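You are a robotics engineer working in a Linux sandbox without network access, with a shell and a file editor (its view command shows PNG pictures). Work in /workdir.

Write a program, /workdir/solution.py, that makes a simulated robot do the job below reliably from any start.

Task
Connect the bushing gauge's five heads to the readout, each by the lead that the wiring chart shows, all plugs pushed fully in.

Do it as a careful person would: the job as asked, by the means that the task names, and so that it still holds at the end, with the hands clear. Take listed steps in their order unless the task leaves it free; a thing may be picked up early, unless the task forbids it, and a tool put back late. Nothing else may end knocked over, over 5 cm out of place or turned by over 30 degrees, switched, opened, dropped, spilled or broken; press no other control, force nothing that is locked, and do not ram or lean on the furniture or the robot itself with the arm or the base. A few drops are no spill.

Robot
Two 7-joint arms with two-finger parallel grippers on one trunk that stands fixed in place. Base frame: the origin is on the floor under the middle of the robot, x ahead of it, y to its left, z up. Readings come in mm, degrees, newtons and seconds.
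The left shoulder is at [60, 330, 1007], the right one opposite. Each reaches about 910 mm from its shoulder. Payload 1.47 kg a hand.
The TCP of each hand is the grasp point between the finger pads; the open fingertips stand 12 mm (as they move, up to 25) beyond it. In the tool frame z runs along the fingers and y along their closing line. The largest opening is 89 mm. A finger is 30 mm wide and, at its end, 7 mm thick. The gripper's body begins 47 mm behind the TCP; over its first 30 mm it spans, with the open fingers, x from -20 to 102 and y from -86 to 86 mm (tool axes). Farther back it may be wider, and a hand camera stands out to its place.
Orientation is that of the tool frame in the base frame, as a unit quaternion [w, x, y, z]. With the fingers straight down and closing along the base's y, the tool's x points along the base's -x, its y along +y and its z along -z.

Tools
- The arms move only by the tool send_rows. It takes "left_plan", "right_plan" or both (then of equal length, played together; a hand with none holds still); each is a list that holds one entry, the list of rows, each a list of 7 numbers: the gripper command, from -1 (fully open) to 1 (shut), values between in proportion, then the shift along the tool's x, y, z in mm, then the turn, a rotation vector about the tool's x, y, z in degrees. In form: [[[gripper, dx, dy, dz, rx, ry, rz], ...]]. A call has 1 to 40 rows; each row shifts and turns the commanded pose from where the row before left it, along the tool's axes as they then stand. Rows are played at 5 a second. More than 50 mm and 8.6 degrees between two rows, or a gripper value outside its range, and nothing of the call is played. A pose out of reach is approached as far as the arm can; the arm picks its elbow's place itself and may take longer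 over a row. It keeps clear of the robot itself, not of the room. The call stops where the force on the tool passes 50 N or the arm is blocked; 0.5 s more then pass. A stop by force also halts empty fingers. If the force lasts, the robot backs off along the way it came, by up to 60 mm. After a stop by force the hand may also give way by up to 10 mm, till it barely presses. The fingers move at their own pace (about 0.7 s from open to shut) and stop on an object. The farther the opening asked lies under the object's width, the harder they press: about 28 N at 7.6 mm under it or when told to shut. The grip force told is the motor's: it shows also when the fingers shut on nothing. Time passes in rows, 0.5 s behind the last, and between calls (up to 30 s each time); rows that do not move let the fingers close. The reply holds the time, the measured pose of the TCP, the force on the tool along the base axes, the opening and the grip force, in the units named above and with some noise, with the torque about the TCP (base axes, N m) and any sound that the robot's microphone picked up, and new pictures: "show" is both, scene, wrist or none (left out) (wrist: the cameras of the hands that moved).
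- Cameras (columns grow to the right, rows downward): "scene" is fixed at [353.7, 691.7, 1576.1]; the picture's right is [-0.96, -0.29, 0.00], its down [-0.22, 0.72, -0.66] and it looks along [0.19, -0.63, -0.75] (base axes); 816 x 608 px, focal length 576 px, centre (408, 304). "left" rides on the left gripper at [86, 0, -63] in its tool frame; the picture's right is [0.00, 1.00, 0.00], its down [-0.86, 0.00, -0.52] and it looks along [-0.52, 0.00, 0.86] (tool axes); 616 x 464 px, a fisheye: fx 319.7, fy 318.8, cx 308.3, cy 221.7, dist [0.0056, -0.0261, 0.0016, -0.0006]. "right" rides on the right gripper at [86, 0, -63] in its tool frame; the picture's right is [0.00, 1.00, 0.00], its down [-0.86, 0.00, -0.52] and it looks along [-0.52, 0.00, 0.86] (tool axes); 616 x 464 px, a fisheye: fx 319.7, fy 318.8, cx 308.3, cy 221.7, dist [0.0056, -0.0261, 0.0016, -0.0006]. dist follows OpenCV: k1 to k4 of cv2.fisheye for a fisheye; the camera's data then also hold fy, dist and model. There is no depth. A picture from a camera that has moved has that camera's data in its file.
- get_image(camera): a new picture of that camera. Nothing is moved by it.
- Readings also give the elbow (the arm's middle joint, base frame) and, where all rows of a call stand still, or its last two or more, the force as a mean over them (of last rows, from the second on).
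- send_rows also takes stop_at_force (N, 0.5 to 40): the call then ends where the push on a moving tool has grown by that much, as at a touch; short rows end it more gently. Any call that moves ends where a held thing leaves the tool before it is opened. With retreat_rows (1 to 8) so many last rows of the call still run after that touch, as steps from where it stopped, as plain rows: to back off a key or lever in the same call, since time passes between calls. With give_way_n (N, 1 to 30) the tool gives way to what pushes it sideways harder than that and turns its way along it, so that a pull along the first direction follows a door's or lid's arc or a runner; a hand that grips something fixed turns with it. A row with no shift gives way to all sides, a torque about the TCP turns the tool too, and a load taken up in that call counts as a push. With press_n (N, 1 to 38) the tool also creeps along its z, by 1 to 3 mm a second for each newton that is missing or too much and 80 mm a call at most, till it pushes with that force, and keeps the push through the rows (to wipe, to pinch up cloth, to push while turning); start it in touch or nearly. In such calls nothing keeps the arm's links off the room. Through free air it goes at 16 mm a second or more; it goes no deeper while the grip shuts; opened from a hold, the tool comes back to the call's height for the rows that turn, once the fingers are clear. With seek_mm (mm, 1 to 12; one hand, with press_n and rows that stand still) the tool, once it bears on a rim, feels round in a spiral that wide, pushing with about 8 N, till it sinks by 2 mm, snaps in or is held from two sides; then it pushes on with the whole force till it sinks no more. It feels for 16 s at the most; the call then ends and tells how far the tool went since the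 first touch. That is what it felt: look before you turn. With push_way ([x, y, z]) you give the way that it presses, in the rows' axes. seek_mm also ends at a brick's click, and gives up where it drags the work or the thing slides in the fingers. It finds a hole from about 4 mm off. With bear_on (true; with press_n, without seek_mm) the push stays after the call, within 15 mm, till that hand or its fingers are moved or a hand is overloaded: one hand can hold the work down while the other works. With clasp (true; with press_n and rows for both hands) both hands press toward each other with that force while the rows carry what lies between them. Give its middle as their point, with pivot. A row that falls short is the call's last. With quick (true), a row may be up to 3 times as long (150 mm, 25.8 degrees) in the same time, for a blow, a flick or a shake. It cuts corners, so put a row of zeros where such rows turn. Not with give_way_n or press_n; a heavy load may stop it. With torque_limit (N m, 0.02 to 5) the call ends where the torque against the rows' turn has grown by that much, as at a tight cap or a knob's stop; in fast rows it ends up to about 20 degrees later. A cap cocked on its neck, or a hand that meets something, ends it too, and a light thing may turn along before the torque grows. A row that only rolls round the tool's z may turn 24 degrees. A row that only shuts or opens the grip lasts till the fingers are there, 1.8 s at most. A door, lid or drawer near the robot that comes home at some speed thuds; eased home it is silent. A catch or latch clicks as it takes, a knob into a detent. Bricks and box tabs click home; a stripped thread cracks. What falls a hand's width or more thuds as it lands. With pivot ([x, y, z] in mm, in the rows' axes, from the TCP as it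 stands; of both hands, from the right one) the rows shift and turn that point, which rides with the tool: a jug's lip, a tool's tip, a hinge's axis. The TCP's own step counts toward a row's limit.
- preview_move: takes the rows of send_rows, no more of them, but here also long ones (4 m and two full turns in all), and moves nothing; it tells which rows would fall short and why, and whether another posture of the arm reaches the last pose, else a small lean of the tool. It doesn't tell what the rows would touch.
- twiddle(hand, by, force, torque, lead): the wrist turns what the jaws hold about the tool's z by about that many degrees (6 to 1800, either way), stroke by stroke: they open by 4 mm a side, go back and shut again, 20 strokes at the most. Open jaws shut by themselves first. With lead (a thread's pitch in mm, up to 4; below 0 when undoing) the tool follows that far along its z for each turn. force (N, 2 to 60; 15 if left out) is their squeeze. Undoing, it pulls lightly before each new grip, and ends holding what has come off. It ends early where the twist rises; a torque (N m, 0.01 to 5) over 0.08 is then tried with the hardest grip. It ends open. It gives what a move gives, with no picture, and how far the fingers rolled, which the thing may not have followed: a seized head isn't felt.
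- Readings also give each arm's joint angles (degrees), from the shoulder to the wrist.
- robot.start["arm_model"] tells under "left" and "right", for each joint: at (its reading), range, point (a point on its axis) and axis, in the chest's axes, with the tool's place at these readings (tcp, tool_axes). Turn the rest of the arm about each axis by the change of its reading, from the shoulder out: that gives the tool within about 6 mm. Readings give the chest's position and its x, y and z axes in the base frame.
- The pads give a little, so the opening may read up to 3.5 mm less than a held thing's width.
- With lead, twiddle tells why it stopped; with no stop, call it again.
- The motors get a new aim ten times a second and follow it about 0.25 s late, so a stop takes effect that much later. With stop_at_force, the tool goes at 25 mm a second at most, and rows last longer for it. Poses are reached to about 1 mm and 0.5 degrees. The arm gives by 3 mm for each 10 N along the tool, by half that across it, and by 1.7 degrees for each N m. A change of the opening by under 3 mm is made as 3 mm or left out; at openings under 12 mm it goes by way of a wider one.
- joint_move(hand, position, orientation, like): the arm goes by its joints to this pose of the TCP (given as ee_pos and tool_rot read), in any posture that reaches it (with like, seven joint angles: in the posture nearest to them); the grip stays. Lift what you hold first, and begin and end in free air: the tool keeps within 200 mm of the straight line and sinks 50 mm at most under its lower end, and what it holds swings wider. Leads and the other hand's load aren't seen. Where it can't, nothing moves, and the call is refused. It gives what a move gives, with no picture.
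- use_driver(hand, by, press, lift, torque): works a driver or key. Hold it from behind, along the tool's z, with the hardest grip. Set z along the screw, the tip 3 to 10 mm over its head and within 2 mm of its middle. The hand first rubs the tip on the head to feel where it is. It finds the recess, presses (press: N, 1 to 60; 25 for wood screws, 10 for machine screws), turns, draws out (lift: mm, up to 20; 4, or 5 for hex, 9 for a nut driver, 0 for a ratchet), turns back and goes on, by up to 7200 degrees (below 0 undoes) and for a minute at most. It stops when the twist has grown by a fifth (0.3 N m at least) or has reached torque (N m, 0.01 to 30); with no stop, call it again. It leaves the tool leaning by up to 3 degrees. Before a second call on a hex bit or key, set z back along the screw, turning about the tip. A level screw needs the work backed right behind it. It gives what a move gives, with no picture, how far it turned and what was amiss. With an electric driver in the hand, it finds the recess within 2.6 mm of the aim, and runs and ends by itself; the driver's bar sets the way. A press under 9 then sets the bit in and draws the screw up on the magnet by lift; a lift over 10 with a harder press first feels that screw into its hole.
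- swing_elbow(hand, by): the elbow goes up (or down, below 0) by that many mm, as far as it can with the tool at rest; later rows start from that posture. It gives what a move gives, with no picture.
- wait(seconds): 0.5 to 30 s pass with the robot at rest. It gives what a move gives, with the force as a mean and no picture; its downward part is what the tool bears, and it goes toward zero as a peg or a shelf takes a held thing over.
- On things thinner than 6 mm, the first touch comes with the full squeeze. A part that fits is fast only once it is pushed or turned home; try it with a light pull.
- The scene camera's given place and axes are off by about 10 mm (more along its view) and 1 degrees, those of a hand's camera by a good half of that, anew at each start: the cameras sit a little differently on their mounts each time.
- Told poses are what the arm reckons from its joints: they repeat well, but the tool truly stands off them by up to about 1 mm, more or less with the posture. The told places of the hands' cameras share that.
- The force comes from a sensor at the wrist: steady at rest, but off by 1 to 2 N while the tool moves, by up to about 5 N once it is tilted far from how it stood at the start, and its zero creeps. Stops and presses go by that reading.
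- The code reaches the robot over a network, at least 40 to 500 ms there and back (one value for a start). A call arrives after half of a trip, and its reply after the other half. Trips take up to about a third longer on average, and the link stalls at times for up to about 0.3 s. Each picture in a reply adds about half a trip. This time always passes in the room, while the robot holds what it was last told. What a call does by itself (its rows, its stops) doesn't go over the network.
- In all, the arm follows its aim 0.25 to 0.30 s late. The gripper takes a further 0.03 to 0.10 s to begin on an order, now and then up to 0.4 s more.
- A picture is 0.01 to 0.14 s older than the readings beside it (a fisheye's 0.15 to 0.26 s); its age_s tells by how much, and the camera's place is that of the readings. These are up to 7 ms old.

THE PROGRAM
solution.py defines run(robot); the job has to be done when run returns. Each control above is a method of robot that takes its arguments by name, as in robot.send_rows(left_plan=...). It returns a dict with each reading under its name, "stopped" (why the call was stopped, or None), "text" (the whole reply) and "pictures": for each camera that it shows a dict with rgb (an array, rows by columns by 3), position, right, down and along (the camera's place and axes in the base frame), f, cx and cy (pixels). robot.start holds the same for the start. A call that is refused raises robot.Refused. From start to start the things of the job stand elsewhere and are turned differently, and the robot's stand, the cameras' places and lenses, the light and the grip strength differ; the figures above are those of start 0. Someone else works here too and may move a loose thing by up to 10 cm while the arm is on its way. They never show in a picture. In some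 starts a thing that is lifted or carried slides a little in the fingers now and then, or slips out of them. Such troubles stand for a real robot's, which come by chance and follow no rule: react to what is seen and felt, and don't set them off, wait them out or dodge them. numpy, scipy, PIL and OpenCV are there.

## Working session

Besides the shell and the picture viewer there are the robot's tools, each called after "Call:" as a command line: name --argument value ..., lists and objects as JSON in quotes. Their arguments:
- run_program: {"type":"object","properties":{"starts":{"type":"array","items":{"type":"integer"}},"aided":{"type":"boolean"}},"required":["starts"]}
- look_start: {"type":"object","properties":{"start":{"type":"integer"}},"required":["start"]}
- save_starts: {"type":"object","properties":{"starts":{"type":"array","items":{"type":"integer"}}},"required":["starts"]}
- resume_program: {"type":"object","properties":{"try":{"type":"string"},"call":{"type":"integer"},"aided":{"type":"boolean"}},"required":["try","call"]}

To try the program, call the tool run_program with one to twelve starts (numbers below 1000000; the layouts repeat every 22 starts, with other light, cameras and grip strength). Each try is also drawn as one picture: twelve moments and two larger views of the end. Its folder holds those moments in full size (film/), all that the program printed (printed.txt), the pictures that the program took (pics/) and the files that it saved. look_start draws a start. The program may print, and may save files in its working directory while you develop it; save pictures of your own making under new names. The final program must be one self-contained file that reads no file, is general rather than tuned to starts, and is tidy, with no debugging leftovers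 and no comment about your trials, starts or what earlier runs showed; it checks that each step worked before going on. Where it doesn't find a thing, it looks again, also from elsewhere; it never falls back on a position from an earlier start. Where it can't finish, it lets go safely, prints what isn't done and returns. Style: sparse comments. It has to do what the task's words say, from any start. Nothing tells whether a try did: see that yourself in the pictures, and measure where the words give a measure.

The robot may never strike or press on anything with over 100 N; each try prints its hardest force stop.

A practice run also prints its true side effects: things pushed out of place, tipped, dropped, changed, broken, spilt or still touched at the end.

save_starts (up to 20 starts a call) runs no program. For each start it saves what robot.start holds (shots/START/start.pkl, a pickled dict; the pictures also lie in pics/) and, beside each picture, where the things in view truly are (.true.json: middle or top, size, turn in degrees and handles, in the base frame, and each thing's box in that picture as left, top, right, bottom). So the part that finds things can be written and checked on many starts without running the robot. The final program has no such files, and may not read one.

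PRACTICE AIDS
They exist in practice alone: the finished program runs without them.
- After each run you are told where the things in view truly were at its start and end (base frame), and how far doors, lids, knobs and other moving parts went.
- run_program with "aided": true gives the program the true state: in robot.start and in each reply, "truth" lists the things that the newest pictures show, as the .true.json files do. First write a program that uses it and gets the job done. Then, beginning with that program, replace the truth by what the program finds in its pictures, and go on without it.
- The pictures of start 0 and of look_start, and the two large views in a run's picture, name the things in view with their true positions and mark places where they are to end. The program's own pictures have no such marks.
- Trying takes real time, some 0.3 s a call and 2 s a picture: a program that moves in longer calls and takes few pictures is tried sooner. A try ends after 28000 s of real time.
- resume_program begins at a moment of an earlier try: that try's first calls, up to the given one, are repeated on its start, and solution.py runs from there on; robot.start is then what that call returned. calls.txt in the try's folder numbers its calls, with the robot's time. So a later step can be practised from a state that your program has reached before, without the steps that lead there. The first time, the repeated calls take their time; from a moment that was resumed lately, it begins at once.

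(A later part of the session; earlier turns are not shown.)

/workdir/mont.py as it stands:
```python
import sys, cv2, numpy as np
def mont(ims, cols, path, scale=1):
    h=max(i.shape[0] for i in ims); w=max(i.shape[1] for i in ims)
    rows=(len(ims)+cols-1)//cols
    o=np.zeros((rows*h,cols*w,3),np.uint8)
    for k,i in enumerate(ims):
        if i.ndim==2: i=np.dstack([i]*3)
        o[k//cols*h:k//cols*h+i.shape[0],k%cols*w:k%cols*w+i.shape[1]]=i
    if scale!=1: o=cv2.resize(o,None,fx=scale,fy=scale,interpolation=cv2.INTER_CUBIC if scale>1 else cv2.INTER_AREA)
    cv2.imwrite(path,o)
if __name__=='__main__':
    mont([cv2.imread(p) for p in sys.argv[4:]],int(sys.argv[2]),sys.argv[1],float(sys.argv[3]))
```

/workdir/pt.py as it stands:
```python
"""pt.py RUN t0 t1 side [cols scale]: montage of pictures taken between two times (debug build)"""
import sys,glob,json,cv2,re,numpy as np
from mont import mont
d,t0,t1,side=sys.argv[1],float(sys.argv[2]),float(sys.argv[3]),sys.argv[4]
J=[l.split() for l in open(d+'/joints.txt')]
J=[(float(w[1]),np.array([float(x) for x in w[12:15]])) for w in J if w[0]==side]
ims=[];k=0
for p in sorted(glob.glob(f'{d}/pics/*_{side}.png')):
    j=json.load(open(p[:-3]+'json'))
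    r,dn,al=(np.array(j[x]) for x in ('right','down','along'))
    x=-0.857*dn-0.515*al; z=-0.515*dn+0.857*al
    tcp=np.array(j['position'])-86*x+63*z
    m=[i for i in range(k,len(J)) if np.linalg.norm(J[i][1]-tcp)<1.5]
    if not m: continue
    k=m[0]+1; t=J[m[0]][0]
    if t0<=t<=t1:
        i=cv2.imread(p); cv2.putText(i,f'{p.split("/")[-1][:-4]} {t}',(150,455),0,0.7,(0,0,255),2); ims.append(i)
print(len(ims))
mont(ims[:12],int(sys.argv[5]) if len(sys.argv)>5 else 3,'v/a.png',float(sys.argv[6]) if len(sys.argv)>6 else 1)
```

```bash
cd /workdir && d=$(ls -d runs/* | tail -1); python check.py $d | cut -c1-330; python pt.py $d 636 720 right 4 0.6
```

```text
##### runs/039_start10
r-white 633.2 (510,-177,318) c12.4 o19 l0.0 r4.6 shed regrip ft8.0 [seek 2.2 [-0.7  3.3] False stopped in row 3 (right hand): it sank and bears again, or is held from two side] [FAILED the white plug did not snap in] i:y-0.2 i:r-0.4 i:b0.1 i:g-0.1
r-white 743.5 (468,-276,353) ft7.8 i:y-0.2 i:r-0.4 i:b0.1 i:w0.7 i:g-0. i:y-0.2 i:r-0.4 i:b-0.1 i:w0.7 i:g0. i:y-0. i:r-0.4 i:b0.2 i:w0.6 i:g0.
6
```

View /workdir/v/a.png

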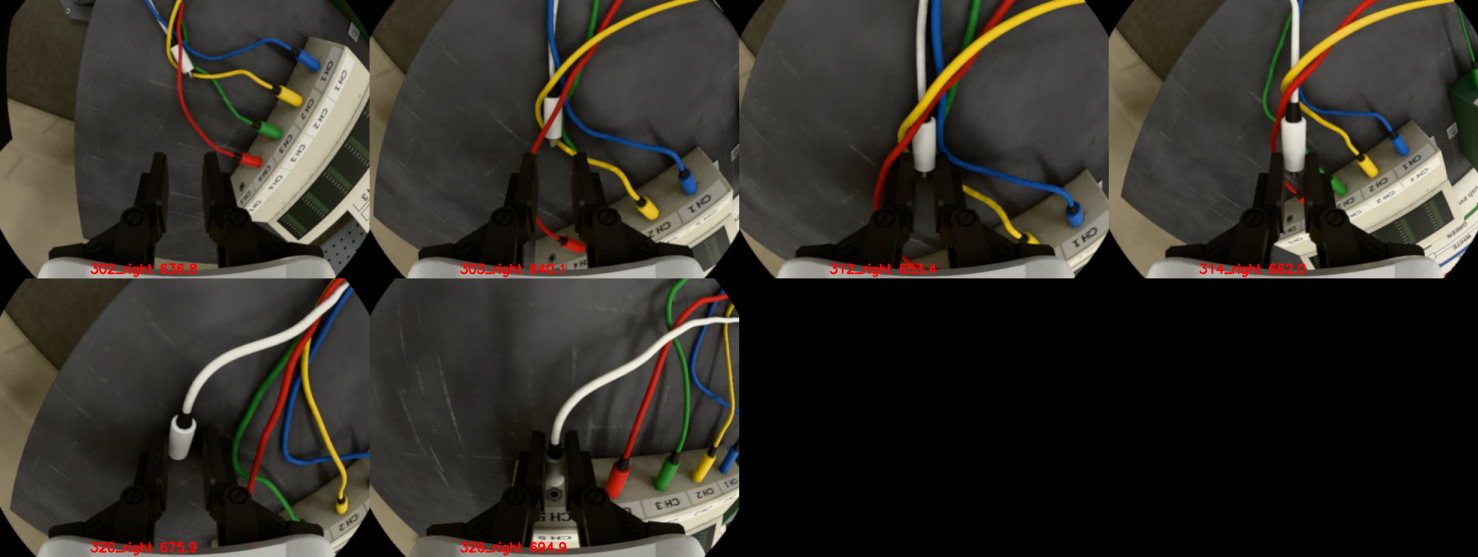

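```bash
cd /workdir && ./mk && rm -rf runs/00[3-9]* runs/01[0-6]*/pics
```

```text
(no output)
```

Call:
run_program --starts '[88,89,90,91,92,93,94,95,96,97,98]'

```text
start 88: the program ran to its end; ended at 931 s after 349 calls; force stops 0; side effects: none; picture: runs/040_start88/film.png
truly, at the start (base frame, mm): yellow lead middle [668.0, -58.0, 743.0]; yellow plug middle [667.0, 236.0, 746.0], turned 178.0 degrees; yellow plug middle [670.0, -353.0, 746.0], turned 5.0 degrees; red lead middle [537.0, 167.0, 743.0]; red plug middle [586.0, 458.0, 746.0], turned 139.0 degrees; red plug middle [488.0, -123.0, 746.0], turned -8.0 degrees; blue lead middle [609.0, -26.0, 743.0]; blue plug middle [625.0, 268.0, 746.0], turned -3.0 degrees; blue plug middle [590.0, -320.0, 746.0], turned 176.0 degrees; white lead middle [651.0, 91.0, 743.0]; white plug middle [647.0, 386.0, 746.0], turned -179.0 degrees; white plug middle [658.0, -204.0, 746.0], turned 2.0 degrees; green lead middle [565.0, 42.0, 743.0]; green plug middle [576.0, 336.0, 746.0], turned 177.0 degrees; green plug middle [554.0, -253.0, 746.0], turned -2.0 degrees; master bushing middle [778.0, 210.0, 831.0], turned -90.0 degrees
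truly, at the end (base frame, mm): yellow lead middle [557.0, 96.0, 758.0]; yellow plug middle [675.0, 300.0, 780.0], turned -90.0 degrees; yellow plug middle [675.0, -65.0, 780.0], turned -124.0 degrees; red lead middle [566.0, 53.0, 758.0]; red plug middle [675.0, 255.0, 780.0], turned -92.0 degrees; red plug middle [675.0, -155.0, 780.0], turned 95.0 degrees; blue lead middle [559.0, 80.0, 757.0]; blue plug middle [675.0, 210.0, 780.0], turned -90.0 degrees; blue plug middle [675.0, -20.0, 780.0], turned -90.0 degrees; white lead middle [557.0, 7.0, 759.0]; white plug middle [675.0, 165.0, 780.0], turned -91.0 degrees; white plug middle [675.0, -200.0, 780.0], turned -89.0 degrees; green lead middle [557.0, 37.0, 757.0]; green plug middle [675.0, 120.0, 780.0], turned -90.0 degrees; green plug middle [675.0, -110.0, 780.0], turned -91.0 degrees; master bushing middle [778.0, 210.0, 831.0], turned -90.0 degrees
Trying again: the left hand was stopped on its way.
All five leads are connected.

start 89: the program ran to its end; ended at 867 s after 357 calls; force stops 0; side effects: none; picture: runs/040_start89/film.png
truly, at the start (base frame, mm): yellow lead middle [564.0, 23.0, 743.0]; yellow plug middle [606.0, 314.0, 746.0], turned 169.0 degrees; yellow plug middle [521.0, -268.0, 746.0], turned 7.0 degrees; red lead middle [450.0, 158.0, 743.0]; red plug middle [468.0, 452.0, 746.0], turned -7.0 degrees; red plug middle [434.0, -136.0, 746.0], turned 177.0 degrees; blue lead middle [568.0, 144.0, 743.0]; blue plug middle [559.0, 438.0, 746.0], turned 0.0 degrees; blue plug middle [566.0, -149.0, 746.0], turned 177.0 degrees; white lead middle [488.0, 23.0, 743.0]; white plug middle [523.0, 309.0, 746.0], turned -171.0 degrees; white plug middle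 [435.0, -262.0, 746.0], turned -9.0 degrees; green lead middle [477.0, 62.0, 743.0]; green plug middle [472.0, 354.0, 746.0], turned 176.0 degrees; green plug middle [482.0, -231.0, 746.0], turned -4.0 degrees; master bushing middle [728.0, 260.0, 831.0], turned -90.0 degrees
truly, at the end (base frame, mm): yellow lead middle [507.0, 158.0, 757.0]; yellow plug middle [625.0, 350.0, 780.0], turned -89.0 degrees; yellow plug middle [625.0, -15.0, 780.0], turned -92.0 degrees; red lead middle [515.0, 99.0, 756.0]; red plug middle [625.0, 305.0, 780.0], turned -87.0 degrees; red plug middle [625.0, -105.0, 780.0], turned -94.0 degrees; blue lead middle [514.0, 191.0, 760.0]; blue plug middle [625.0, 260.0, 780.0], turned -94.0 degrees; blue plug middle [625.0, 30.0, 780.0], turned -94.0 degrees; white lead middle [503.0, 52.0, 758.0]; white plug middle [625.0, 215.0, 781.0], turned -102.0 degrees; white plug middle [625.0, -150.0, 780.0], turned 95.0 degrees; green lead middle [487.0, 63.0, 755.0]; green plug middle [625.0, 170.0, 780.0], turned -89.0 degrees; green plug middle [625.0, -60.0, 780.0], turned 93.0 degrees; master bushing middle [728.0, 260.0, 831.0], turned -90.0 degrees
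Trying again: the left hand was stopped on its way.
Trying again: the grip on the white plug is not firm.
Trying again: the fingers landed on something.
All five leads are connected.

start 90: the program ran to its end; ended at 718 s after 285 calls; force stops 0; side effects: none; picture: runs/040_start90/film.png
truly, at the start (base frame, mm): yellow lead middle [616.0, -65.0, 743.0]; yellow plug middle [615.0, 230.0, 746.0], turned 178.0 degrees; yellow plug middle [618.0, -360.0, 746.0], turned 6.0 degrees; red lead middle [482.0, -114.0, 743.0]; red plug middle [432.0, 175.0, 746.0], turned 10.0 degrees; red plug middle [531.0, -404.0, 746.0], turned 110.0 degrees; blue lead middle [569.0, -70.0, 743.0]; blue plug middle [588.0, 223.0, 746.0], turned -11.0 degrees; blue plug middle [568.0, -365.0, 746.0], turned 180.0 degrees; white lead middle [545.0, 23.0, 743.0]; white plug middle [573.0, 316.0, 746.0], turned 172.0 degrees; white plug middle [543.0, -269.0, 746.0], turned 8.0 degrees; green lead middle [452.0, -65.0, 743.0]; green plug middle [492.0, 227.0, 746.0], turned 174.0 degrees; green plug middle [426.0, -358.0, 746.0], turned -5.0 degrees; master bushing middle [728.0, 110.0, 831.0], turned -90.0 degrees
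truly, at the end (base frame, mm): yellow lead middle [506.0, 3.0, 754.0]; yellow plug middle [625.0, 200.0, 780.0], turned -86.0 degrees; yellow plug middle [625.0, -165.0, 780.0], turned 110.0 degrees; red lead middle [511.0, -54.0, 758.0]; red plug middle [625.0, 155.0, 780.0], turned -87.0 degrees; red plug middle [625.0, -255.0, 780.0], turned -88.0 degrees; blue lead middle [517.0, -45.0, 757.0]; blue plug middle [625.0, 110.0, 780.0], turned -85.0 degrees; blue plug middle [625.0, -120.0, 780.0], turned -84.0 degrees; white lead middle [528.0, -80.0, 756.0]; white plug middle [625.0, 65.0, 780.0], turned -86.0 degrees; white plug middle [625.0, -300.0, 780.0], turned -91.0 degrees; green lead middle [498.0, -84.0, 757.0]; green plug middle [625.0, 20.0, 780.0], turned -90.0 degrees; green plug middle [625.0, -210.0, 780.0], turned -90.0 degrees; master bushing middle [728.0, 110.0, 831.0], turned -90.0 degrees
All five leads are connected.

start 91: the program ran to its end; ended at 1313 s after 485 calls; force stops 0; side effects: none; picture: runs/040_start91/film.png
truly, at the start (base frame, mm): yellow lead middle [634.0, -148.0, 743.0]; yellow plug middle [583.0, 142.0, 746.0], turned -179.0 degrees; yellow plug middle [685.0, -438.0, 746.0], turned 81.0 degrees; red lead middle [471.0, -29.0, 743.0]; red plug middle [466.0, 266.0, 746.0], turned 25.0 degrees; red plug middle [475.0, -324.0, 746.0], turned 3.0 degrees; blue lead middle [629.0, -42.0, 744.0]; blue plug middle [640.0, 252.0, 746.0], turned -2.0 degrees; blue plug middle [615.0, -335.0, 746.0], turned 178.0 degrees; white lead middle [515.0, -132.0, 743.0]; white plug middle [542.0, 162.0, 747.0], turned 177.0 degrees; white plug middle [490.0, -425.0, 746.0], turned -5.0 degrees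; green lead middle [536.0, 4.0, 743.0]; green plug middle [545.0, 299.0, 746.0], turned 178.0 degrees; green plug middle [530.0, -290.0, 746.0], turned -1.0 degrees
truly, at the end (base frame, mm): yellow lead middle [578.0, 11.0, 756.0]; yellow plug middle [675.0, 200.0, 780.0], turned 90.0 degrees; yellow plug middle [669.0, -164.0, 778.0], turned -97.0 degrees; red lead middle [561.0, -48.0, 761.0]; red plug middle [675.0, 155.0, 780.0], turned -87.0 degrees; red plug middle [675.0, -255.0, 780.0], turned -94.0 degrees; blue lead middle [570.0, -12.0, 754.0]; blue plug middle [675.0, 110.0, 780.0], turned -90.0 degrees; blue plug middle [675.0, -120.0, 780.0], turned -89.0 degrees; white lead middle [552.0, -120.0, 757.0]; white plug middle [675.0, 65.0, 780.0], turned -87.0 degrees; white plug middle [675.0, -300.0, 780.0], turned 110.0 degrees; green lead middle [548.0, -45.0, 755.0]; green plug middle [675.0, 20.0, 780.0], turned -87.0 degrees; green plug middle [674.0, -211.0, 779.0], turned -125.0 degrees; master bushing middle [778.0, 110.0, 831.0], turned -90.0 degrees
Trying again: the yellow plug is not where it was seen.
Trying again: the yellow plug is not where it was seen.
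Trying again: the right hand did not reach [ 667. -181.  790.].
Trying again: the fingers met something on their way down.
Trying again: the yellow plug has moved.
Trying again: the yellow plug has moved.
Trying again: the fingers missed the yellow cord.
Trying again: the yellow plug has moved.
Trying again: the yellow plug has moved.
Not plugged in: the yellow lead at the readout.

start 92: the program ran to its end; ended at 763 s after 303 calls; force stops 0; side effects: none; picture: runs/040_start92/film.png
truly, at the start (base frame, mm): yellow lead middle [549.0, -2.0, 743.0]; yellow plug middle [563.0, 292.0, 746.0], turned 175.0 degrees; yellow plug middle [534.0, -297.0, 746.0], turned 1.0 degrees; red lead middle [383.0, 105.0, 743.0]; red plug middle [388.0, 400.0, 746.0], turned 66.0 degrees; red plug middle [378.0, -190.0, 746.0], turned 1.0 degrees; blue lead middle [534.0, 140.0, 743.0]; blue plug middle [544.0, 434.0, 746.0], turned -1.0 degrees; blue plug middle [524.0, -155.0, 746.0], turned 178.0 degrees; white lead middle [473.0, 129.0, 743.0]; white plug middle [477.0, 423.0, 746.0], turned 179.0 degrees; white plug middle [470.0, -166.0, 746.0], turned 0.0 degrees; green lead middle [435.0, 28.0, 743.0]; green plug middle [441.0, 323.0, 746.0], turned 178.0 degrees; green plug middle [431.0, -266.0, 746.0], turned 0.0 degrees; master bushing middle [678.0, 260.0, 831.0], turned -90.0 degrees
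truly, at the end (base frame, mm): yellow lead middle [465.0, 145.0, 755.0]; yellow plug middle [575.0, 350.0, 779.0], turned -75.0 degrees; yellow plug middle [575.0, -15.0, 780.0], turned -120.0 degrees; red lead middle [462.0, 102.0, 757.0]; red plug middle [575.0, 305.0, 780.0], turned -88.0 degrees; red plug middle [575.0, -105.0, 780.0], turned -95.0 degrees; blue lead middle [464.0, 158.0, 759.0]; blue plug middle [575.0, 260.0, 780.0], turned -89.0 degrees; blue plug middle [575.0, 30.0, 780.0], turned -94.0 degrees; white lead middle [466.0, 56.0, 755.0]; white plug middle [575.0, 215.0, 780.0], turned -88.0 degrees; white plug middle [575.0, -150.0, 780.0], turned -90.0 degrees; green lead middle [454.0, 51.0, 755.0]; green plug middle [575.0, 170.0, 780.0], turned 84.0 degrees; green plug middle [575.0, -60.0, 780.0], turned 103.0 degrees; master bushing middle [678.0, 260.0, 831.0], turned -90.0 degrees
All five leads are connected.

start 93: the program ran to its end; ended at 781 s after 292 calls; force stops 0; side effects: none; picture: runs/040_start93/film.png
truly, at the start (base frame, mm): yellow lead middle [613.0, -88.0, 743.0]; yellow plug middle [584.0, 206.0, 746.0], turned -176.0 degrees; yellow plug middle [641.0, -381.0, 746.0], turned 10.0 degrees; red lead middle [550.0, -86.0, 743.0]; red plug middle [538.0, 209.0, 746.0], turned 148.0 degrees; red plug middle [561.0, -380.0, 746.0], turned 4.0 degrees; blue lead middle [630.0, 69.0, 743.0]; blue plug middle [608.0, 363.0, 746.0], turned 5.0 degrees; blue plug middle [651.0, -225.0, 746.0], turned -176.0 degrees; white lead middle [569.0, 26.0, 743.0]; white plug middle [562.0, 321.0, 746.0], turned -179.0 degrees; white plug middle [579.0, -268.0, 746.0], turned 2.0 degrees; green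 lead middle [499.0, -8.0, 743.0]; green plug middle [509.0, 286.0, 746.0], turned 178.0 degrees; green plug middle [490.0, -303.0, 746.0], turned -1.0 degrees
truly, at the end (base frame, mm): yellow lead middle [558.0, 48.0, 757.0]; yellow plug middle [675.0, 250.0, 780.0], turned -89.0 degrees; yellow plug middle [675.0, -115.0, 780.0], turned 85.0 degrees; red lead middle [564.0, 1.0, 756.0]; red plug middle [675.0, 205.0, 780.0], turned 87.0 degrees; red plug middle [675.0, -205.0, 780.0], turned 113.0 degrees; blue lead middle [571.0, 97.0, 760.0]; blue plug middle [675.0, 160.0, 780.0], turned -98.0 degrees; blue plug middle [675.0, -70.0, 780.0], turned -100.0 degrees; white lead middle [562.0, -48.0, 754.0]; white plug middle [675.0, 115.0, 780.0], turned -85.0 degrees; white plug middle [675.0, -250.0, 780.0], turned 92.0 degrees; green lead middle [530.0, -43.0, 756.0]; green plug middle [675.0, 70.0, 780.0], turned -90.0 degrees; green plug middle [675.0, -160.0, 780.0], turned 164.0 degrees; master bushing middle [778.0, 160.0, 831.0], turned -90.0 degrees
All five leads are connected.

start 94: the program ran to its end; ended at 898 s after 326 calls; force stops 0; side effects: none; picture: runs/040_start94/film.png
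truly, at the start (base frame, mm): yellow lead middle [591.0, 50.0, 743.0]; yellow plug middle [579.0, 340.0, 746.0], turned -175.0 degrees; yellow plug middle [606.0, -241.0, 746.0], turned 12.0 degrees; red lead middle [552.0, 189.0, 743.0]; red plug middle [530.0, 482.0, 746.0], turned -176.0 degrees; red plug middle [577.0, -105.0, 746.0], turned 6.0 degrees; blue lead middle [668.0, -18.0, 743.0]; blue plug middle [609.0, 265.0, 746.0], turned 28.0 degrees; blue plug middle [688.0, -312.0, 746.0], turned -177.0 degrees; white lead middle [653.0, 226.0, 743.0]; white plug middle [653.0, 521.0, 746.0], turned 180.0 degrees; white plug middle [656.0, -69.0, 746.0], turned 1.0 degrees; green lead middle [595.0, 44.0, 744.0]; green plug middle [476.0, 308.0, 746.0], turned -145.0 degrees; green plug middle [651.0, -242.0, 746.0], turned 10.0 degrees
truly, at the end (base frame, mm): yellow lead middle [591.0, 120.0, 757.0]; yellow plug middle [675.0, 350.0, 780.0], turned 92.0 degrees; yellow plug middle [675.0, -15.0, 780.0], turned 78.0 degrees; red lead middle [562.0, 106.0, 755.0]; red plug middle [675.0, 305.0, 780.0], turned -90.0 degrees; red plug middle [675.0, -105.0, 780.0], turned -97.0 degrees; blue lead middle [539.0, 117.0, 755.0]; blue plug middle [675.0, 260.0, 780.0], turned -87.0 degrees; blue plug middle [674.0, 30.0, 779.0], turned -95.0 degrees; white lead middle [579.0, 71.0, 758.0]; white plug middle [675.0, 215.0, 780.0], turned -79.0 degrees; white plug middle [675.0, -150.0, 780.0], turned -91.0 degrees; green lead middle [550.0, 62.0, 758.0]; green plug middle [675.0, 170.0, 780.0], turned 87.0 degrees; green plug middle [675.0, -60.0, 780.0], turned -91.0 degrees; master bushing middle [778.0, 260.0, 831.0], turned -90.0 degrees
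Trying again: the white plug has moved.
All five leads are connected.

start 95: the program ran to its end; ended at 872 s after 319 calls; force stops 0; side effects: none; picture: runs/040_start95/film.png
truly, at the start (base frame, mm): yellow lead middle [599.0, 169.0, 743.0]; yellow plug middle [659.0, 452.0, 746.0], turned 159.0 degrees; yellow plug middle [629.0, -116.0, 746.0], turned 17.0 degrees; red lead middle [462.0, 152.0, 743.0]; red plug middle [478.0, 446.0, 746.0], turned 1.0 degrees; red plug middle [446.0, -142.0, 746.0], turned 1.0 degrees; blue lead middle [599.0, 71.0, 744.0]; blue plug middle [507.0, 341.0, 747.0], turned 32.0 degrees; blue plug middle [614.0, -221.0, 746.0], turned -179.0 degrees; white lead middle [536.0, 71.0, 743.0]; white plug middle [527.0, 366.0, 746.0], turned 180.0 degrees; white plug middle [548.0, -224.0, 746.0], turned 6.0 degrees; green lead middle [473.0, 30.0, 743.0]; green plug middle [488.0, 324.0, 746.0], turned 174.0 degrees; green plug middle [469.0, -264.0, 746.0], turned 0.0 degrees; master bushing middle [728.0, 260.0, 831.0], turned -90.0 degrees
truly, at the end (base frame, mm): yellow lead middle [506.0, 154.0, 757.0]; yellow plug middle [625.0, 350.0, 780.0], turned -87.0 degrees; yellow plug middle [625.0, -15.0, 780.0], turned -94.0 degrees; red lead middle [511.0, 100.0, 762.0]; red plug middle [625.0, 305.0, 780.0], turned -80.0 degrees; red plug middle [625.0, -105.0, 780.0], turned 94.0 degrees; blue lead middle [508.0, 100.0, 759.0]; blue plug middle [625.0, 260.0, 780.0], turned -90.0 degrees; blue plug middle [625.0, 30.0, 780.0], turned 82.0 degrees; white lead middle [509.0, 59.0, 755.0]; white plug middle [625.0, 215.0, 780.0], turned 35.0 degrees; white plug middle [625.0, -150.0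, 780.0], turned -97.0 degrees; green lead middle [480.0, 49.0, 756.0]; green plug middle [625.0, 170.0, 780.0], turned 87.0 degrees; green plug middle [625.0, -60.0, 780.0], turned -125.0 degrees; master bushing middle [728.0, 260.0, 831.0], turned -90.0 degrees
All five leads are connected.

start 96: the program ran to its end; ended at 765 s after 292 calls; force stops 0; side effects: none; picture: runs/040_start96/film.png
truly, at the start (base frame, mm): yellow lead middle [598.0, 35.0, 743.0]; yellow plug middle [598.0, 330.0, 746.0], turned 178.0 degrees; yellow plug middle [598.0, -260.0, 746.0], turned 6.0 degrees; red lead middle [528.0, 131.0, 743.0]; red plug middle [558.0, 423.0, 746.0], turned -10.0 degrees; red plug middle [469.0, -154.0, 747.0], turned 160.0 degrees; blue lead middle [641.0, 39.0, 743.0]; blue plug middle [638.0, 333.0, 746.0], turned 1.0 degrees; blue plug middle [642.0, -256.0, 746.0], turned 180.0 degrees; white lead middle [565.0, 63.0, 743.0]; white plug middle [579.0, 357.0, 746.0], turned 173.0 degrees; white plug middle [567.0, -232.0, 746.0], turned 1.0 degrees; green lead middle [505.0, 67.0, 743.0]; green plug middle [508.0, 361.0, 746.0], turned 179.0 degrees; green plug middle [506.0, -228.0, 746.0], turned 1.0 degrees
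truly, at the end (base frame, mm): yellow lead middle [581.0, 84.0, 755.0]; yellow plug middle [675.0, 300.0, 780.0], turned 91.0 degrees; yellow plug middle [675.0, -65.0, 780.0], turned 65.0 degrees; red lead middle [581.0, 71.0, 756.0]; red plug middle [675.0, 255.0, 780.0], turned -89.0 degrees; red plug middle [675.0, -155.0, 780.0], turned -92.0 degrees; blue lead middle [606.0, 61.0, 753.0]; blue plug middle [675.0, 210.0, 780.0], turned 91.0 degrees; blue plug middle [675.0, -20.0, 780.0], turned -85.0 degrees; white lead middle [581.0, 27.0, 757.0]; white plug middle [675.0, 165.0, 780.0], turned -78.0 degrees; white plug middle [675.0, -200.0, 780.0], turned 93.0 degrees; green lead middle [530.0, 8.0, 756.0]; green plug middle [675.0, 120.0, 780.0], turned -85.0 degrees; green plug middle [675.0, -110.0, 780.0], turned 94.0 degrees; master bushing middle [778.0, 210.0, 831.0], turned -90.0 degrees
All five leads are connected.

start 97: the program ran to its end; ended at 875 s after 317 calls; force stops 0; side effects: none; picture: runs/040_start97/film.png
truly, at the start (base frame, mm): yellow lead middle [444.0, 15.0, 743.0]; yellow plug middle [510.0, 302.0, 746.0], turned 170.0 degrees; yellow plug middle [381.0, -273.0, 746.0], turned -12.0 degrees; red lead middle [415.0, 168.0, 743.0]; red plug middle [432.0, 463.0, 746.0], turned 11.0 degrees; red plug middle [398.0, -126.0, 746.0], turned 0.0 degrees; blue lead middle [539.0, 165.0, 743.0]; blue plug middle [563.0, 459.0, 746.0], turned -4.0 degrees; blue plug middle [513.0, -129.0, 746.0], turned 175.0 degrees; white lead middle [482.0, 99.0, 743.0]; white plug middle [491.0, 393.0, 746.0], turned 177.0 degrees; white plug middle [475.0, -195.0, 746.0], turned -1.0 degrees; green lead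 middle [538.0, -19.0, 743.0]; green plug middle [561.0, 275.0, 746.0], turned 175.0 degrees; green plug middle [517.0, -313.0, 746.0], turned -4.0 degrees
truly, at the end (base frame, mm): yellow lead middle [458.0, 147.0, 756.0]; yellow plug middle [575.0, 350.0, 780.0], turned -89.0 degrees; yellow plug middle [575.0, -15.0, 780.0], turned -92.0 degrees; red lead middle [463.0, 100.0, 757.0]; red plug middle [575.0, 305.0, 780.0], turned -89.0 degrees; red plug middle [575.0, -105.0, 780.0], turned -92.0 degrees; blue lead middle [514.0, 135.0, 754.0]; blue plug middle [575.0, 260.0, 780.0], turned -90.0 degrees; blue plug middle [575.0, 30.0, 780.0], turned -86.0 degrees; white lead middle [460.0, 54.0, 754.0]; white plug middle [575.0, 215.0, 780.0], turned -91.0 degrees; white plug middle [575.0, -150.0, 780.0], turned 106.0 degrees; green lead middle [465.0, 35.0, 756.0]; green plug middle [575.0, 170.0, 780.0], turned 85.0 degrees; green plug middle [575.0, -60.0, 781.0], turned 32.0 degrees; master bushing middle [678.0, 260.0, 831.0], turned -90.0 degrees
All five leads are connected.

start 98: the program ran to its end; ended at 725 s after 275 calls; force stops 0; side effects: none; picture: runs/040_start98/film.png
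truly, at the start (base frame, mm): yellow lead middle [472.0, -199.0, 743.0]; yellow plug middle [484.0, 96.0, 746.0], turned 175.0 degrees; yellow plug middle [461.0, -493.0, 746.0], turned 8.0 degrees; red lead middle [434.0, -53.0, 743.0]; red plug middle [426.0, 242.0, 746.0], turned 19.0 degrees; red plug middle [442.0, -348.0, 746.0], turned 5.0 degrees; blue lead middle [571.0, -141.0, 744.0]; blue plug middle [603.0, 152.0, 746.0], turned 175.0 degrees; blue plug middle [553.0, -435.0, 746.0], turned 3.0 degrees; white lead middle [542.0, -6.0, 743.0]; white plug middle [563.0, 286.0, 746.0], turned 175.0 degrees; white plug middle [512.0, -297.0, 746.0], turned -4.0 degrees; green lead middle [539.0, -33.0, 743.0]; green plug middle [474.0, 252.0, 746.0], turned -170.0 degrees; green plug middle [608.0, -317.0, 746.0], turned 19.0 degrees
truly, at the end (base frame, mm): yellow lead middle [501.0, 9.0, 757.0]; yellow plug middle [625.0, 200.0, 780.0], turned -84.0 degrees; yellow plug middle [625.0, -165.0, 780.0], turned 98.0 degrees; red lead middle [512.0, -50.0, 759.0]; red plug middle [625.0, 155.0, 780.0], turned -86.0 degrees; red plug middle [625.0, -255.0, 780.0], turned 122.0 degrees; blue lead middle [511.0, -65.0, 756.0]; blue plug middle [625.0, 110.0, 780.0], turned 88.0 degrees; blue plug middle [625.0, -120.0, 780.0], turned -93.0 degrees; white lead middle [508.0, -99.0, 754.0]; white plug middle [625.0, 65.0, 780.0], turned -87.0 degrees; white plug middle [625.0, -300.0, 780.0], turned 96.0 degrees; green lead middle [506.0, -70.0, 757.0]; green plug middle [625.0, 20.0, 780.0], turned -90.0 degrees; green plug middle [625.0, -210.0, 780.0], turned 94.0 degrees; master bushing middle [728.0, 110.0, 831.0], turned -90.0 degrees
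All five leads are connected.
```

```bash
cd /workdir && python check.py runs/040_start91 runs/040_start89 runs/040_start88 runs/040_start94 | sed 's/ i:[a-z]-\?0\.[0-9]\?//g' | cut -c1-330
```

```text
##### runs/040_start91
r-yellow 115.2 (684,-439,281) ft5.5
g-yellow 179.5 (589,132,99) ft8.8
r-green 240.4 (529,-291,268) ft5.7 i:yNone
r-blue 307.1 (614,-336,266) ft5.2 i:yNone i:yNone i:yNone
r-yellow 385.4 [FAILED the yellow plug is not where it was seen]
r-yellow 408.8 [FAILED the yellow plug is not where it was seen]
r-red 432.4 (474,-325,271) c2.2 o-8.0 l0.0 r4.6 regrip ft6.0
r-white 521.0 (488,-427,265) ft8.4
g-white 581.5 (541,154,83) c3.2 o0 l0.0 r4.6 regrip [close None] ft7.6
g-blue 669.8 (631,254,91) shed ft7.4
g-red 759.6 (464,236,93) ft7.3
g-green 830.4 (544,295,90) ft7.8
r-yellow 906.9 [tug yellow [ 681. -132.  747.] [633. -73. 747.] -84 [-67.  -0.  -0.] [-6. 60.  0.]] short0.0/w2.8
r-yellow 961.6 (679,-169,360) c1.9 o-12 l15.0 r0.0 [close hidden] [FAILED the right hand did not reach [ 667. -181.  790.]] i:g-1.5 [push again green 1.6 False]
r-yellow 1020.8 (677,-168,357) c2.3 o-12 l17.5 r0.0 [close hidden] [FAILED the fingers met something on their way down]
r-yellow 1061.8 [tug yellow [ 684. -120.  747.] [629. -97. 747.] -12 [4. 0. 0.] [-73.  16.   0.]] short-0.2/w3.6
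r-yellow 1110.8 (673,-168,357) c1.9 o-8.0 l17.5 r0.0 [close None] [FAILED the yellow plug has moved]
r-yellow 1148.0 (673,-168,357) c1.9 o-8.0 l17.5 r0.0 [close None] [FAILED the yellow plug has moved]
r-yellow 1185.9 [tug yellow [ 684. -124.  747.] [620. -90. 747.] 0 [29.  0.  0.] [-90.  -0.  -0.]] short3.8/w0.0 [FAILED the fingers missed the yellow cord]
r-yellow 1224.8 (672,-169,359) c1.5 o-8.0 l15.0 r0.0 [close None] [FAILED the yellow plug has moved]
r-yellow 1261.3 (672,-169,359) c1.5 o-8.0 l15.0 r0.0 [close None] [FAILED the yellow plug has moved]
##### runs/040_start89
r-blue 98.0 (566,-150,267) ft7.5
r-red 152.5 (435,-138,267) c2.2 o-8.0 l0.0 r4.6 regrip ft7.1
r-yellow 228.7 (521,-270,262) ft7.1
g-yellow 283.4 (602,334,100) c2.7 o-16 l-17.5 r0.0 regrip ft6.6
r-green 354.5 (481,-234,265) ft8.4
r-white 411.2 (434,-263,262) ft7.3
g-white 464.2 (522,312,76) c5.2 o19 l0.0 r4.6 shed regrip [FAILED the left hand was stopped on its way]
g-white 508.2 (518,347,77) c1.8 o10 l0.0 r0.0 shed regrip short3.7/w12.8 [FAILED the grip on the white plug is not firm]
g-white 562.4 [tug white [515. 371. 747.] [508. 335. 747.] 78 [13. -0.  0.] [-11. -54.  -0.]] [FAILED the fingers landed on something]
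g-green 584.3 (480,404,78) c10.3 o19 l0.0 r4.6 regrip ft7.6
g-red 660.3 (458,398,84) ft7.2
g-blue 711.1 (567,509,78) ft8.9
g-white 766.0 (511,349,78) c0.8 o-4 l0.0 r0.0 shed regrip [close None] ft7.5 i:w1.1 i:w1.
##### runs/040_start88
r-white 107.2 ROLL (639,-203,271) c0.9 o-8.0 l10.0 r0.0 regrip ft8.5
r-red 207.8 (488,-122,260) ft7.9
g-white 262.0 (638,318,89) c0.9 o-4 l-10.0 r0.0 regrip ft7.0
r-yellow 338.6 (670,-353,271) ft9.2
g-blue 397.7 (630,269,84) c10.1 o-20 l-2.5 r4.6 shed regrip [FAILED the left hand was stopped on its way] i:w1.2
g-yellow 482.4 (654,293,109) c1.9 o-8.0 l-17.5 r0.0 regrip ft6.9 i:w1.4
g-blue 563.8 (621,322,66) c2.8 o15 l-10.0 r0.0 shed regrip ft7.6 i:w1.1
r-blue 651.6 (588,-220,266) ft10.4
g-green 707.3 (574,328,83) c3.5 o-20 l0.0 r4.6 shed regrip ft8.6 i:w1.1 i:g1.1
r-green 803.9 (546,-228,275) ft9.0
g-red 858.0 (565,350,78) ft6.6 i:w1. i:g1. i:w1. i:g1.
##### runs/040_start94
g-blue 106.0 (608,266,117) c1.2 o-16 l-2.5 r0.0 regrip ft6.9
g-green 182.3 (476,309,126) ft6.9
g-white 246.6 (652,522,90) ft6.3
r-white 314.2 ROLL (601,-69,251) c2.9 o-4 l0.0 r4.6 regrip [close None] [close None] [FAILED the white plug has moved]
r-blue 390.3 (640,-177,311) c3.6 o-4 l7.5 r4.6 regrip ft16.1 i:b-1.2
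r-red 476.0 (568,-105,277) c2.3 o-8.0 l0.0 r4.6 regrip ft9.6 i:b-1.2
r-white 557.6 (507,-44,-146) c1.2 o0 l0.0 r0.0 shed regrip ft9.1 i:b-1.3
r-green 646.8 (650,-242,290) ft8.6 i:b-1.
r-yellow 706.9 (606,-241,279) ft8.5 i:b-1.
g-yellow 766.0 (578,359,104) ft8.6
g-red 819.9 (531,394,92) ft7.5 i:b-1.
```

```bash
cd /workdir && ls && wc -l parts/p*.py && python check.py -v runs/040_start91 | sed 's/ i:[a-z]-\?0\.[0-9]\?//g' | head -120
```

```text
__pycache__
build.py
check.py
e1.txt
e2.txt
ed.py
ex1.py
ex2.py
ex3.py
ex4.py
ex5.py
ex6.py
exp.py
geo.py
kin.py
last.py
lay.pkl
lib.py
lib_old.py
mk
mont.py
odd.py
off.py
parts
parts_v1
parts_v2
parts_v3
parts_v4
parts_v5
pic.py
pics
pt.py
res.py
rows.pkl
runs
shots
solution.py
start0
steps.pkl
t1.py
t10.py
t11.py
t12.py
t13.py
t14.py
t2.py
t3.py
t4.py
t5.py
t6.py
t7.py
t8.py
t9.py
truth.py
v
wall.py
xlib.py
  202 parts/p1.py
  190 parts/p2.py
  171 parts/p2b.py
   92 parts/p3.py
  140 parts/p4.py
  452 parts/p5.py
  114 parts/p6.py
 1361 total
##### runs/040_start91
   row 0.97 [683.7 113.2 783.4] -1.1
   fit [ -2.35   1.07   8.17   0.26  -0.17  -0.45 689.73 109.77 780.2   -0.03] [5, 5, 5, 5, 5] 0.12 0.41
   row 1.2 [ 690.  -212.4  773.7] 1.5
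   fit [  -2.32    4.42   -3.6    -0.13    0.67    0.37  688.76 -210.5   780.17    0.21] [5, 5, 5, 5, 5] 0.16 0.45
   chart ['yellow', 'red', 'blue', 'white', 'green'] (([0, 1, 2, 3, 4]), (0.84495914), (0.34618378)) (([1, 3, 0, 4, 2]), (0.8948293), (0.083086014))
   chart ['yellow', 'red', 'blue', 'white', 'green'] (([0, 1, 2, 3, 4]), (0.8327679), (0.338686)) (([1, 3, 0, 4, 2]), (0.92027724), (0.094721794))
   bench 739.7 740.1 [ 569. -331.  746.]
   bench 739.7 740.5 [579. 226. 746.]
   order harm 6.2 [('g', 'yellow', [582.0, 141.0], 99), ('g', 'red', [466.0, 265.0], 91), ('g', 'blue', [640.0, 252.0], 87), ('g', 'white', [542.0, 162.0], 85), ('g', 'green', [544.0, 299.0], 89), ('r', 'yellow', [684.0, -439.0], 280), ('r', 'red', [475.0, -325.0], 271), ('r', 'blue', [615.0, -336.0], 269), ('r', 'white', [490.0, -427.0], 265), ('r', 'green', [530.0, -291.0], 269)]
== readout yellow 115.2 try 1 missing set()
   grasp [ 683.8 -439.1  746.6] 281 cost 0.1 off -8.0 lean 5.0 22.0 0.0
    close (([0. , 0.1]), (-0.3), 0.03)
    grip short -0.2 12.7 [-0.1  0.   0.3]
    standoff [-8.4 -0.  20.1]
    first touch 5.5 [ 0.1 -0.8]
    push 12 3.1 [ 0.3 -0.4] [-0.7  0.  -0.4] False
    push 22 8.4 [-0.  -1.1] [-0.9  0.1 -1. ] True
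    inspect yellow (([-0. , -0.9]), 0.18)
   order harm 4.86 [('g', 'yellow', [588.0, 132.0], 100), ('g', 'red', [466.0, 265.0], 91), ('g', 'blue', [640.0, 252.0], 87), ('g', 'white', [542.0, 162.0], 85), ('g', 'green', [544.0, 298.0], 89), ('r', 'red', [475.0, -325.0], 271), ('r', 'blue', [615.0, -336.0], 269), ('r', 'white', [490.0, -427.0], 265), ('r', 'green', [530.0, -291.0], 269)]
== gauge yellow 179.5 try 1 missing set()
   grasp [589.  132.4 747. ] 99 cost 0.0 off -8.0 lean 0.0 22.0 0.0
    close (([0.1, 0.1]), (0.2), 0.02)
    grip short 0.1 12.7 [0.  0.3 0.4]
    standoff [-7.9  0.  18.6]
    first touch 8.8 [ 0.1 -0.2]
    push 12 4.3 [ 0.2 -0.2] [ 0.2  0.1 -0.6] False
    push 22 9.5 [ 0.  -0.9] [-0.7  0.6 -1. ] True
    inspect yellow (([-0.7, -1. ]), 0.06)
   order harm 2.94 [('g', 'red', [466.0, 265.0], 91), ('g', 'blue', [640.0, 252.0], 87), ('g', 'white', [542.0, 162.0], 85), ('g', 'green', [545.0, 298.0], 89), ('r', 'red', [475.0, -325.0], 271), ('r', 'blue', [615.0, -336.0], 266), ('r', 'white', [490.0, -427.0], 265), ('r', 'green', [530.0, -291.0], 269)]
== readout green 240.4 try 1 missing set()
   grasp [ 529.  -291.4  746.6] 268 cost 0.0 off -8.0 lean 0.0 22.0 0.0
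    close (([-0. ,  0.3]), (0.0), 0.02)
    grip short 0.1 12.7 [-0.5  0.   0.4]
    standoff [-7.4  0.  18.7]
    first touch 5.7 [ 0.1 -0.4]
    push 12 3.2 [ 0.3 -0.2] [-1.  -0.1 -0.9] False
    push 22 8.5 [ 0.4 -0.9] [ 0.1 -0.4 -1.4] True
    inspect yellow None
    inspect green (([ 0.1, -0.3]), 0.04)
    inspect yellow (([-0.6, -1.1]), 0.35)
   order harm 2.5 [('g', 'red', [466.0, 265.0], 91), ('g', 'blue', [640.0, 252.0], 87), ('g', 'white', [541.0, 161.0], 83), ('g', 'green', [543.0, 288.0], 89), ('r', 'red', [475.0, -325.0], 271), ('r', 'blue', [615.0, -336.0], 266), ('r', 'white', [489.0, -427.0], 265)]
== readout blue 307.1 try 1 missing set()
   grasp [ 614.4 -335.9  746.6] 266 cost 0.0 off -8.0 lean 0.0 22.0 0.0
    close (([-0. , -0.3]), (-0.2), 0.02)
    grip short 0.2 12.7 [0. 0. 0.]
    standoff [-7.6 -0.  18.7]
    first touch 5.2 [ 0.1 -1. ]
    push 12 3.0 [ 0.1 -0.8] [-0.3 -0.1 -0.4] False
    push 22 8.1 [ 0.2 -1.1] [ 0.2  0.  -1.1] True
    inspect yellow None
    inspect blue (([ 0.5, -0.5]), 0.26)
    inspect green (([0.3, 0.2]), 0.05)
    inspect yellow None
    inspect yellow None
   order harm 2.38 [('g', 'red', [466.0, 265.0], 91), ('g', 'blue', [631.0, 254.0], 91), ('g', 'white', [541.0, 161.0], 83), ('g', 'green', [543.0, 290.0], 89), ('r', 'yellow', [655.0, -154.0], 177), ('r', 'red', [475.0, -325.0], 271), ('r', 'white', [489.0, -427.0], 265)]
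== readout yellow 385.4 try 2 missing set()
   FAILED the yellow plug is not where it was seen
    inspect blue (([ 0.3, -0.6]), 0.26)
    inspect green (([0.2, 0.1]), 0.05)
   order harm 2.38 [('g', 'red', [466.0, 265.0], 91), ('g', 'blue', [631.0, 253.0], 91), ('g', 'white', [541.0, 161.0], 83), ('g', 'green', [543.0, 290.0], 89), ('r', 'yellow', [655.0, -154.0], 178), ('r', 'red', [475.0, -325.0], 271), ('r', 'white', [489.0, -427.0], 265)]
== readout yellow 408.8 try 3 missing set()
   FAILED the yellow plug is not where it was seen
    inspect blue (([ 0.5, -0.5]), 0.26)
    inspect green (([0.4, 0. ]), 0.05)
   order harm 1.94 [('g', 'red', [466.0, 265.0], 91), ('g', 'blue', [631.0, 253.0], 91), ('g', 'white', [541.0, 161.0], 83), ('g', 'green', [543.0, 290.0], 89), ('r', 'red', [475.0, -325.0], 271), ('r', 'white', [489.0, -427.0], 265)]
== readout red 432.4 try 1 missing set()
   grasp [ 474.3 -325.   746.6] 271 cost 2.2 off -8.0 lean 0.0 22.0 4.6
    close (([ 0.1, -0.1]), (-0.0), 0.02)
    grip short -0.5 12.7 [-0.3  0.2  0.2]
   regrip at [ 529.1 -324.5  746.6] 271
    close (([ 0.4, -1.3]), (3.1), 0.05)
    grip short 0.1 12.7 [-0.1 -0.1  0.4]
    standoff [-8.3 -0.  18.7]
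    first touch 6.0 [ 0.2 -0.5]
    push 12 3.3 [ 0.3 -0.2] [ 0.6 -0.1 -0.5] False
    push 22 8.2 [ 0.3 -0.8] [-0.1 -0.4 -0.2] True
    inspect red (([-0.2,  0.1]), 0.08)
    inspect blue (([ 0.4, -0.5]), 0.26)
    inspect green (([0.3, 0.1]), 0.06)
   order harm 0.98 [('g', 'red', [464.0, 238.0], 93), ('g', 'blue', [631.0, 254.0], 91), ('g', 'white', [541.0, 162.0], 83), ('g', 'green', [543.0, 290.0], 89), ('r', 'white', [489.0, -427.0], 265)]
== readout white 521.0 try 1 missing set()
   grasp [ 488.  -426.7  746.6] 265 cost 0.0 off -8.0 lean 0.0 22.0 0.0
    close (([-0.6, -0. ]), (0.0), 0.07)
    grip short 0.3 12.7 [-0.2  0.5  0.5]
    standoff [-7.2 -0.  18.9]
    first touch 8.4 [-0.  -0.8]
    push 12 4.9 [ 0.2 -0.3] [-0.2 -0.2  0. ] False
    push 22 10.2 [ 0.2 -1.2] [ 0.5 -0.1 -0.8] True
    inspect red (([-0.1,  0.3]), 0.07)
    inspect blue (([ 0.4, -0.1]), 0.25)
    inspect white (([0.5, 0.2]), 0.03)
    inspect green (([0.2, 0.3]), 0.06)
   order harm 0.91 [('g', 'red', [464.0, 238.0], 93), ('g', 'blue', [631.0, 254.0], 91), ('g', 'white', [541.0, 153.0], 83), ('g', 'green', [543.0, 290.0], 89)]
== gauge white 581.5 try 1 missing set()
   grasp [540.8 153.7 747. ] 83 cost 3.2 off 0 lean 0.0 22.0 4.6
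    close (([0. , 0.6]), (1.2), 0.09)
    grip short 0.6 12.7 [0.8 0.2 0.2]
   regrip at [565.  151.4 747. ] 85
    close None
    close (([0.9, 1.7]), (-3.9), 0.12)
    grip short 0.1 12.7 [0.7 0.4 0.1]
    standoff [-8.5  0.  18.5]
    first touch 7.6 [ 0.2 -0.3]
    push 12 3.3 [ 0.1 -0.1] [ 0.9 -0.4 -0.4] False
    push 22 8.1 [ 0.2 -0.7] [ 0.4  0.  -0.6] True
    inspect yellow (([-0.6, -1. ]), 0.05)
    inspect white (([ 0.1, -0.4]), 0.03)
   order harm 0.51 [('g', 'red', [464.0, 236.0], 93), ('g', 'blue', [631.0, 254.0], 91), ('g', 'green', [543.0, 292.0], 90)]
== gauge blue 669.8 try 1 missing set()
   grasp [631.2 254.3 747. ] 91 cost 0.1 off -8.0 lean -5.0 22.0 0.0
    close (([-0., -0.]), (0.2), 0.03)
    grip short -0.4 12.7 [0.4 0.3 0.2]
   shed
    standoff [-8.3  0.  20. ]
    first touch 7.4 [ 0.  -0.4]
    push 12 3.5 [ 0.  -0.5] [ 0.9  0.5 -1.3] False
    push 22 8.3 [ 0.2 -1.2] [ 1.2  0.  -2.9] True
    inspect yellow (([-0.6, -1.2]), 0.04)
    inspect blue (([-0.3, -0.3]), 0.03)
```

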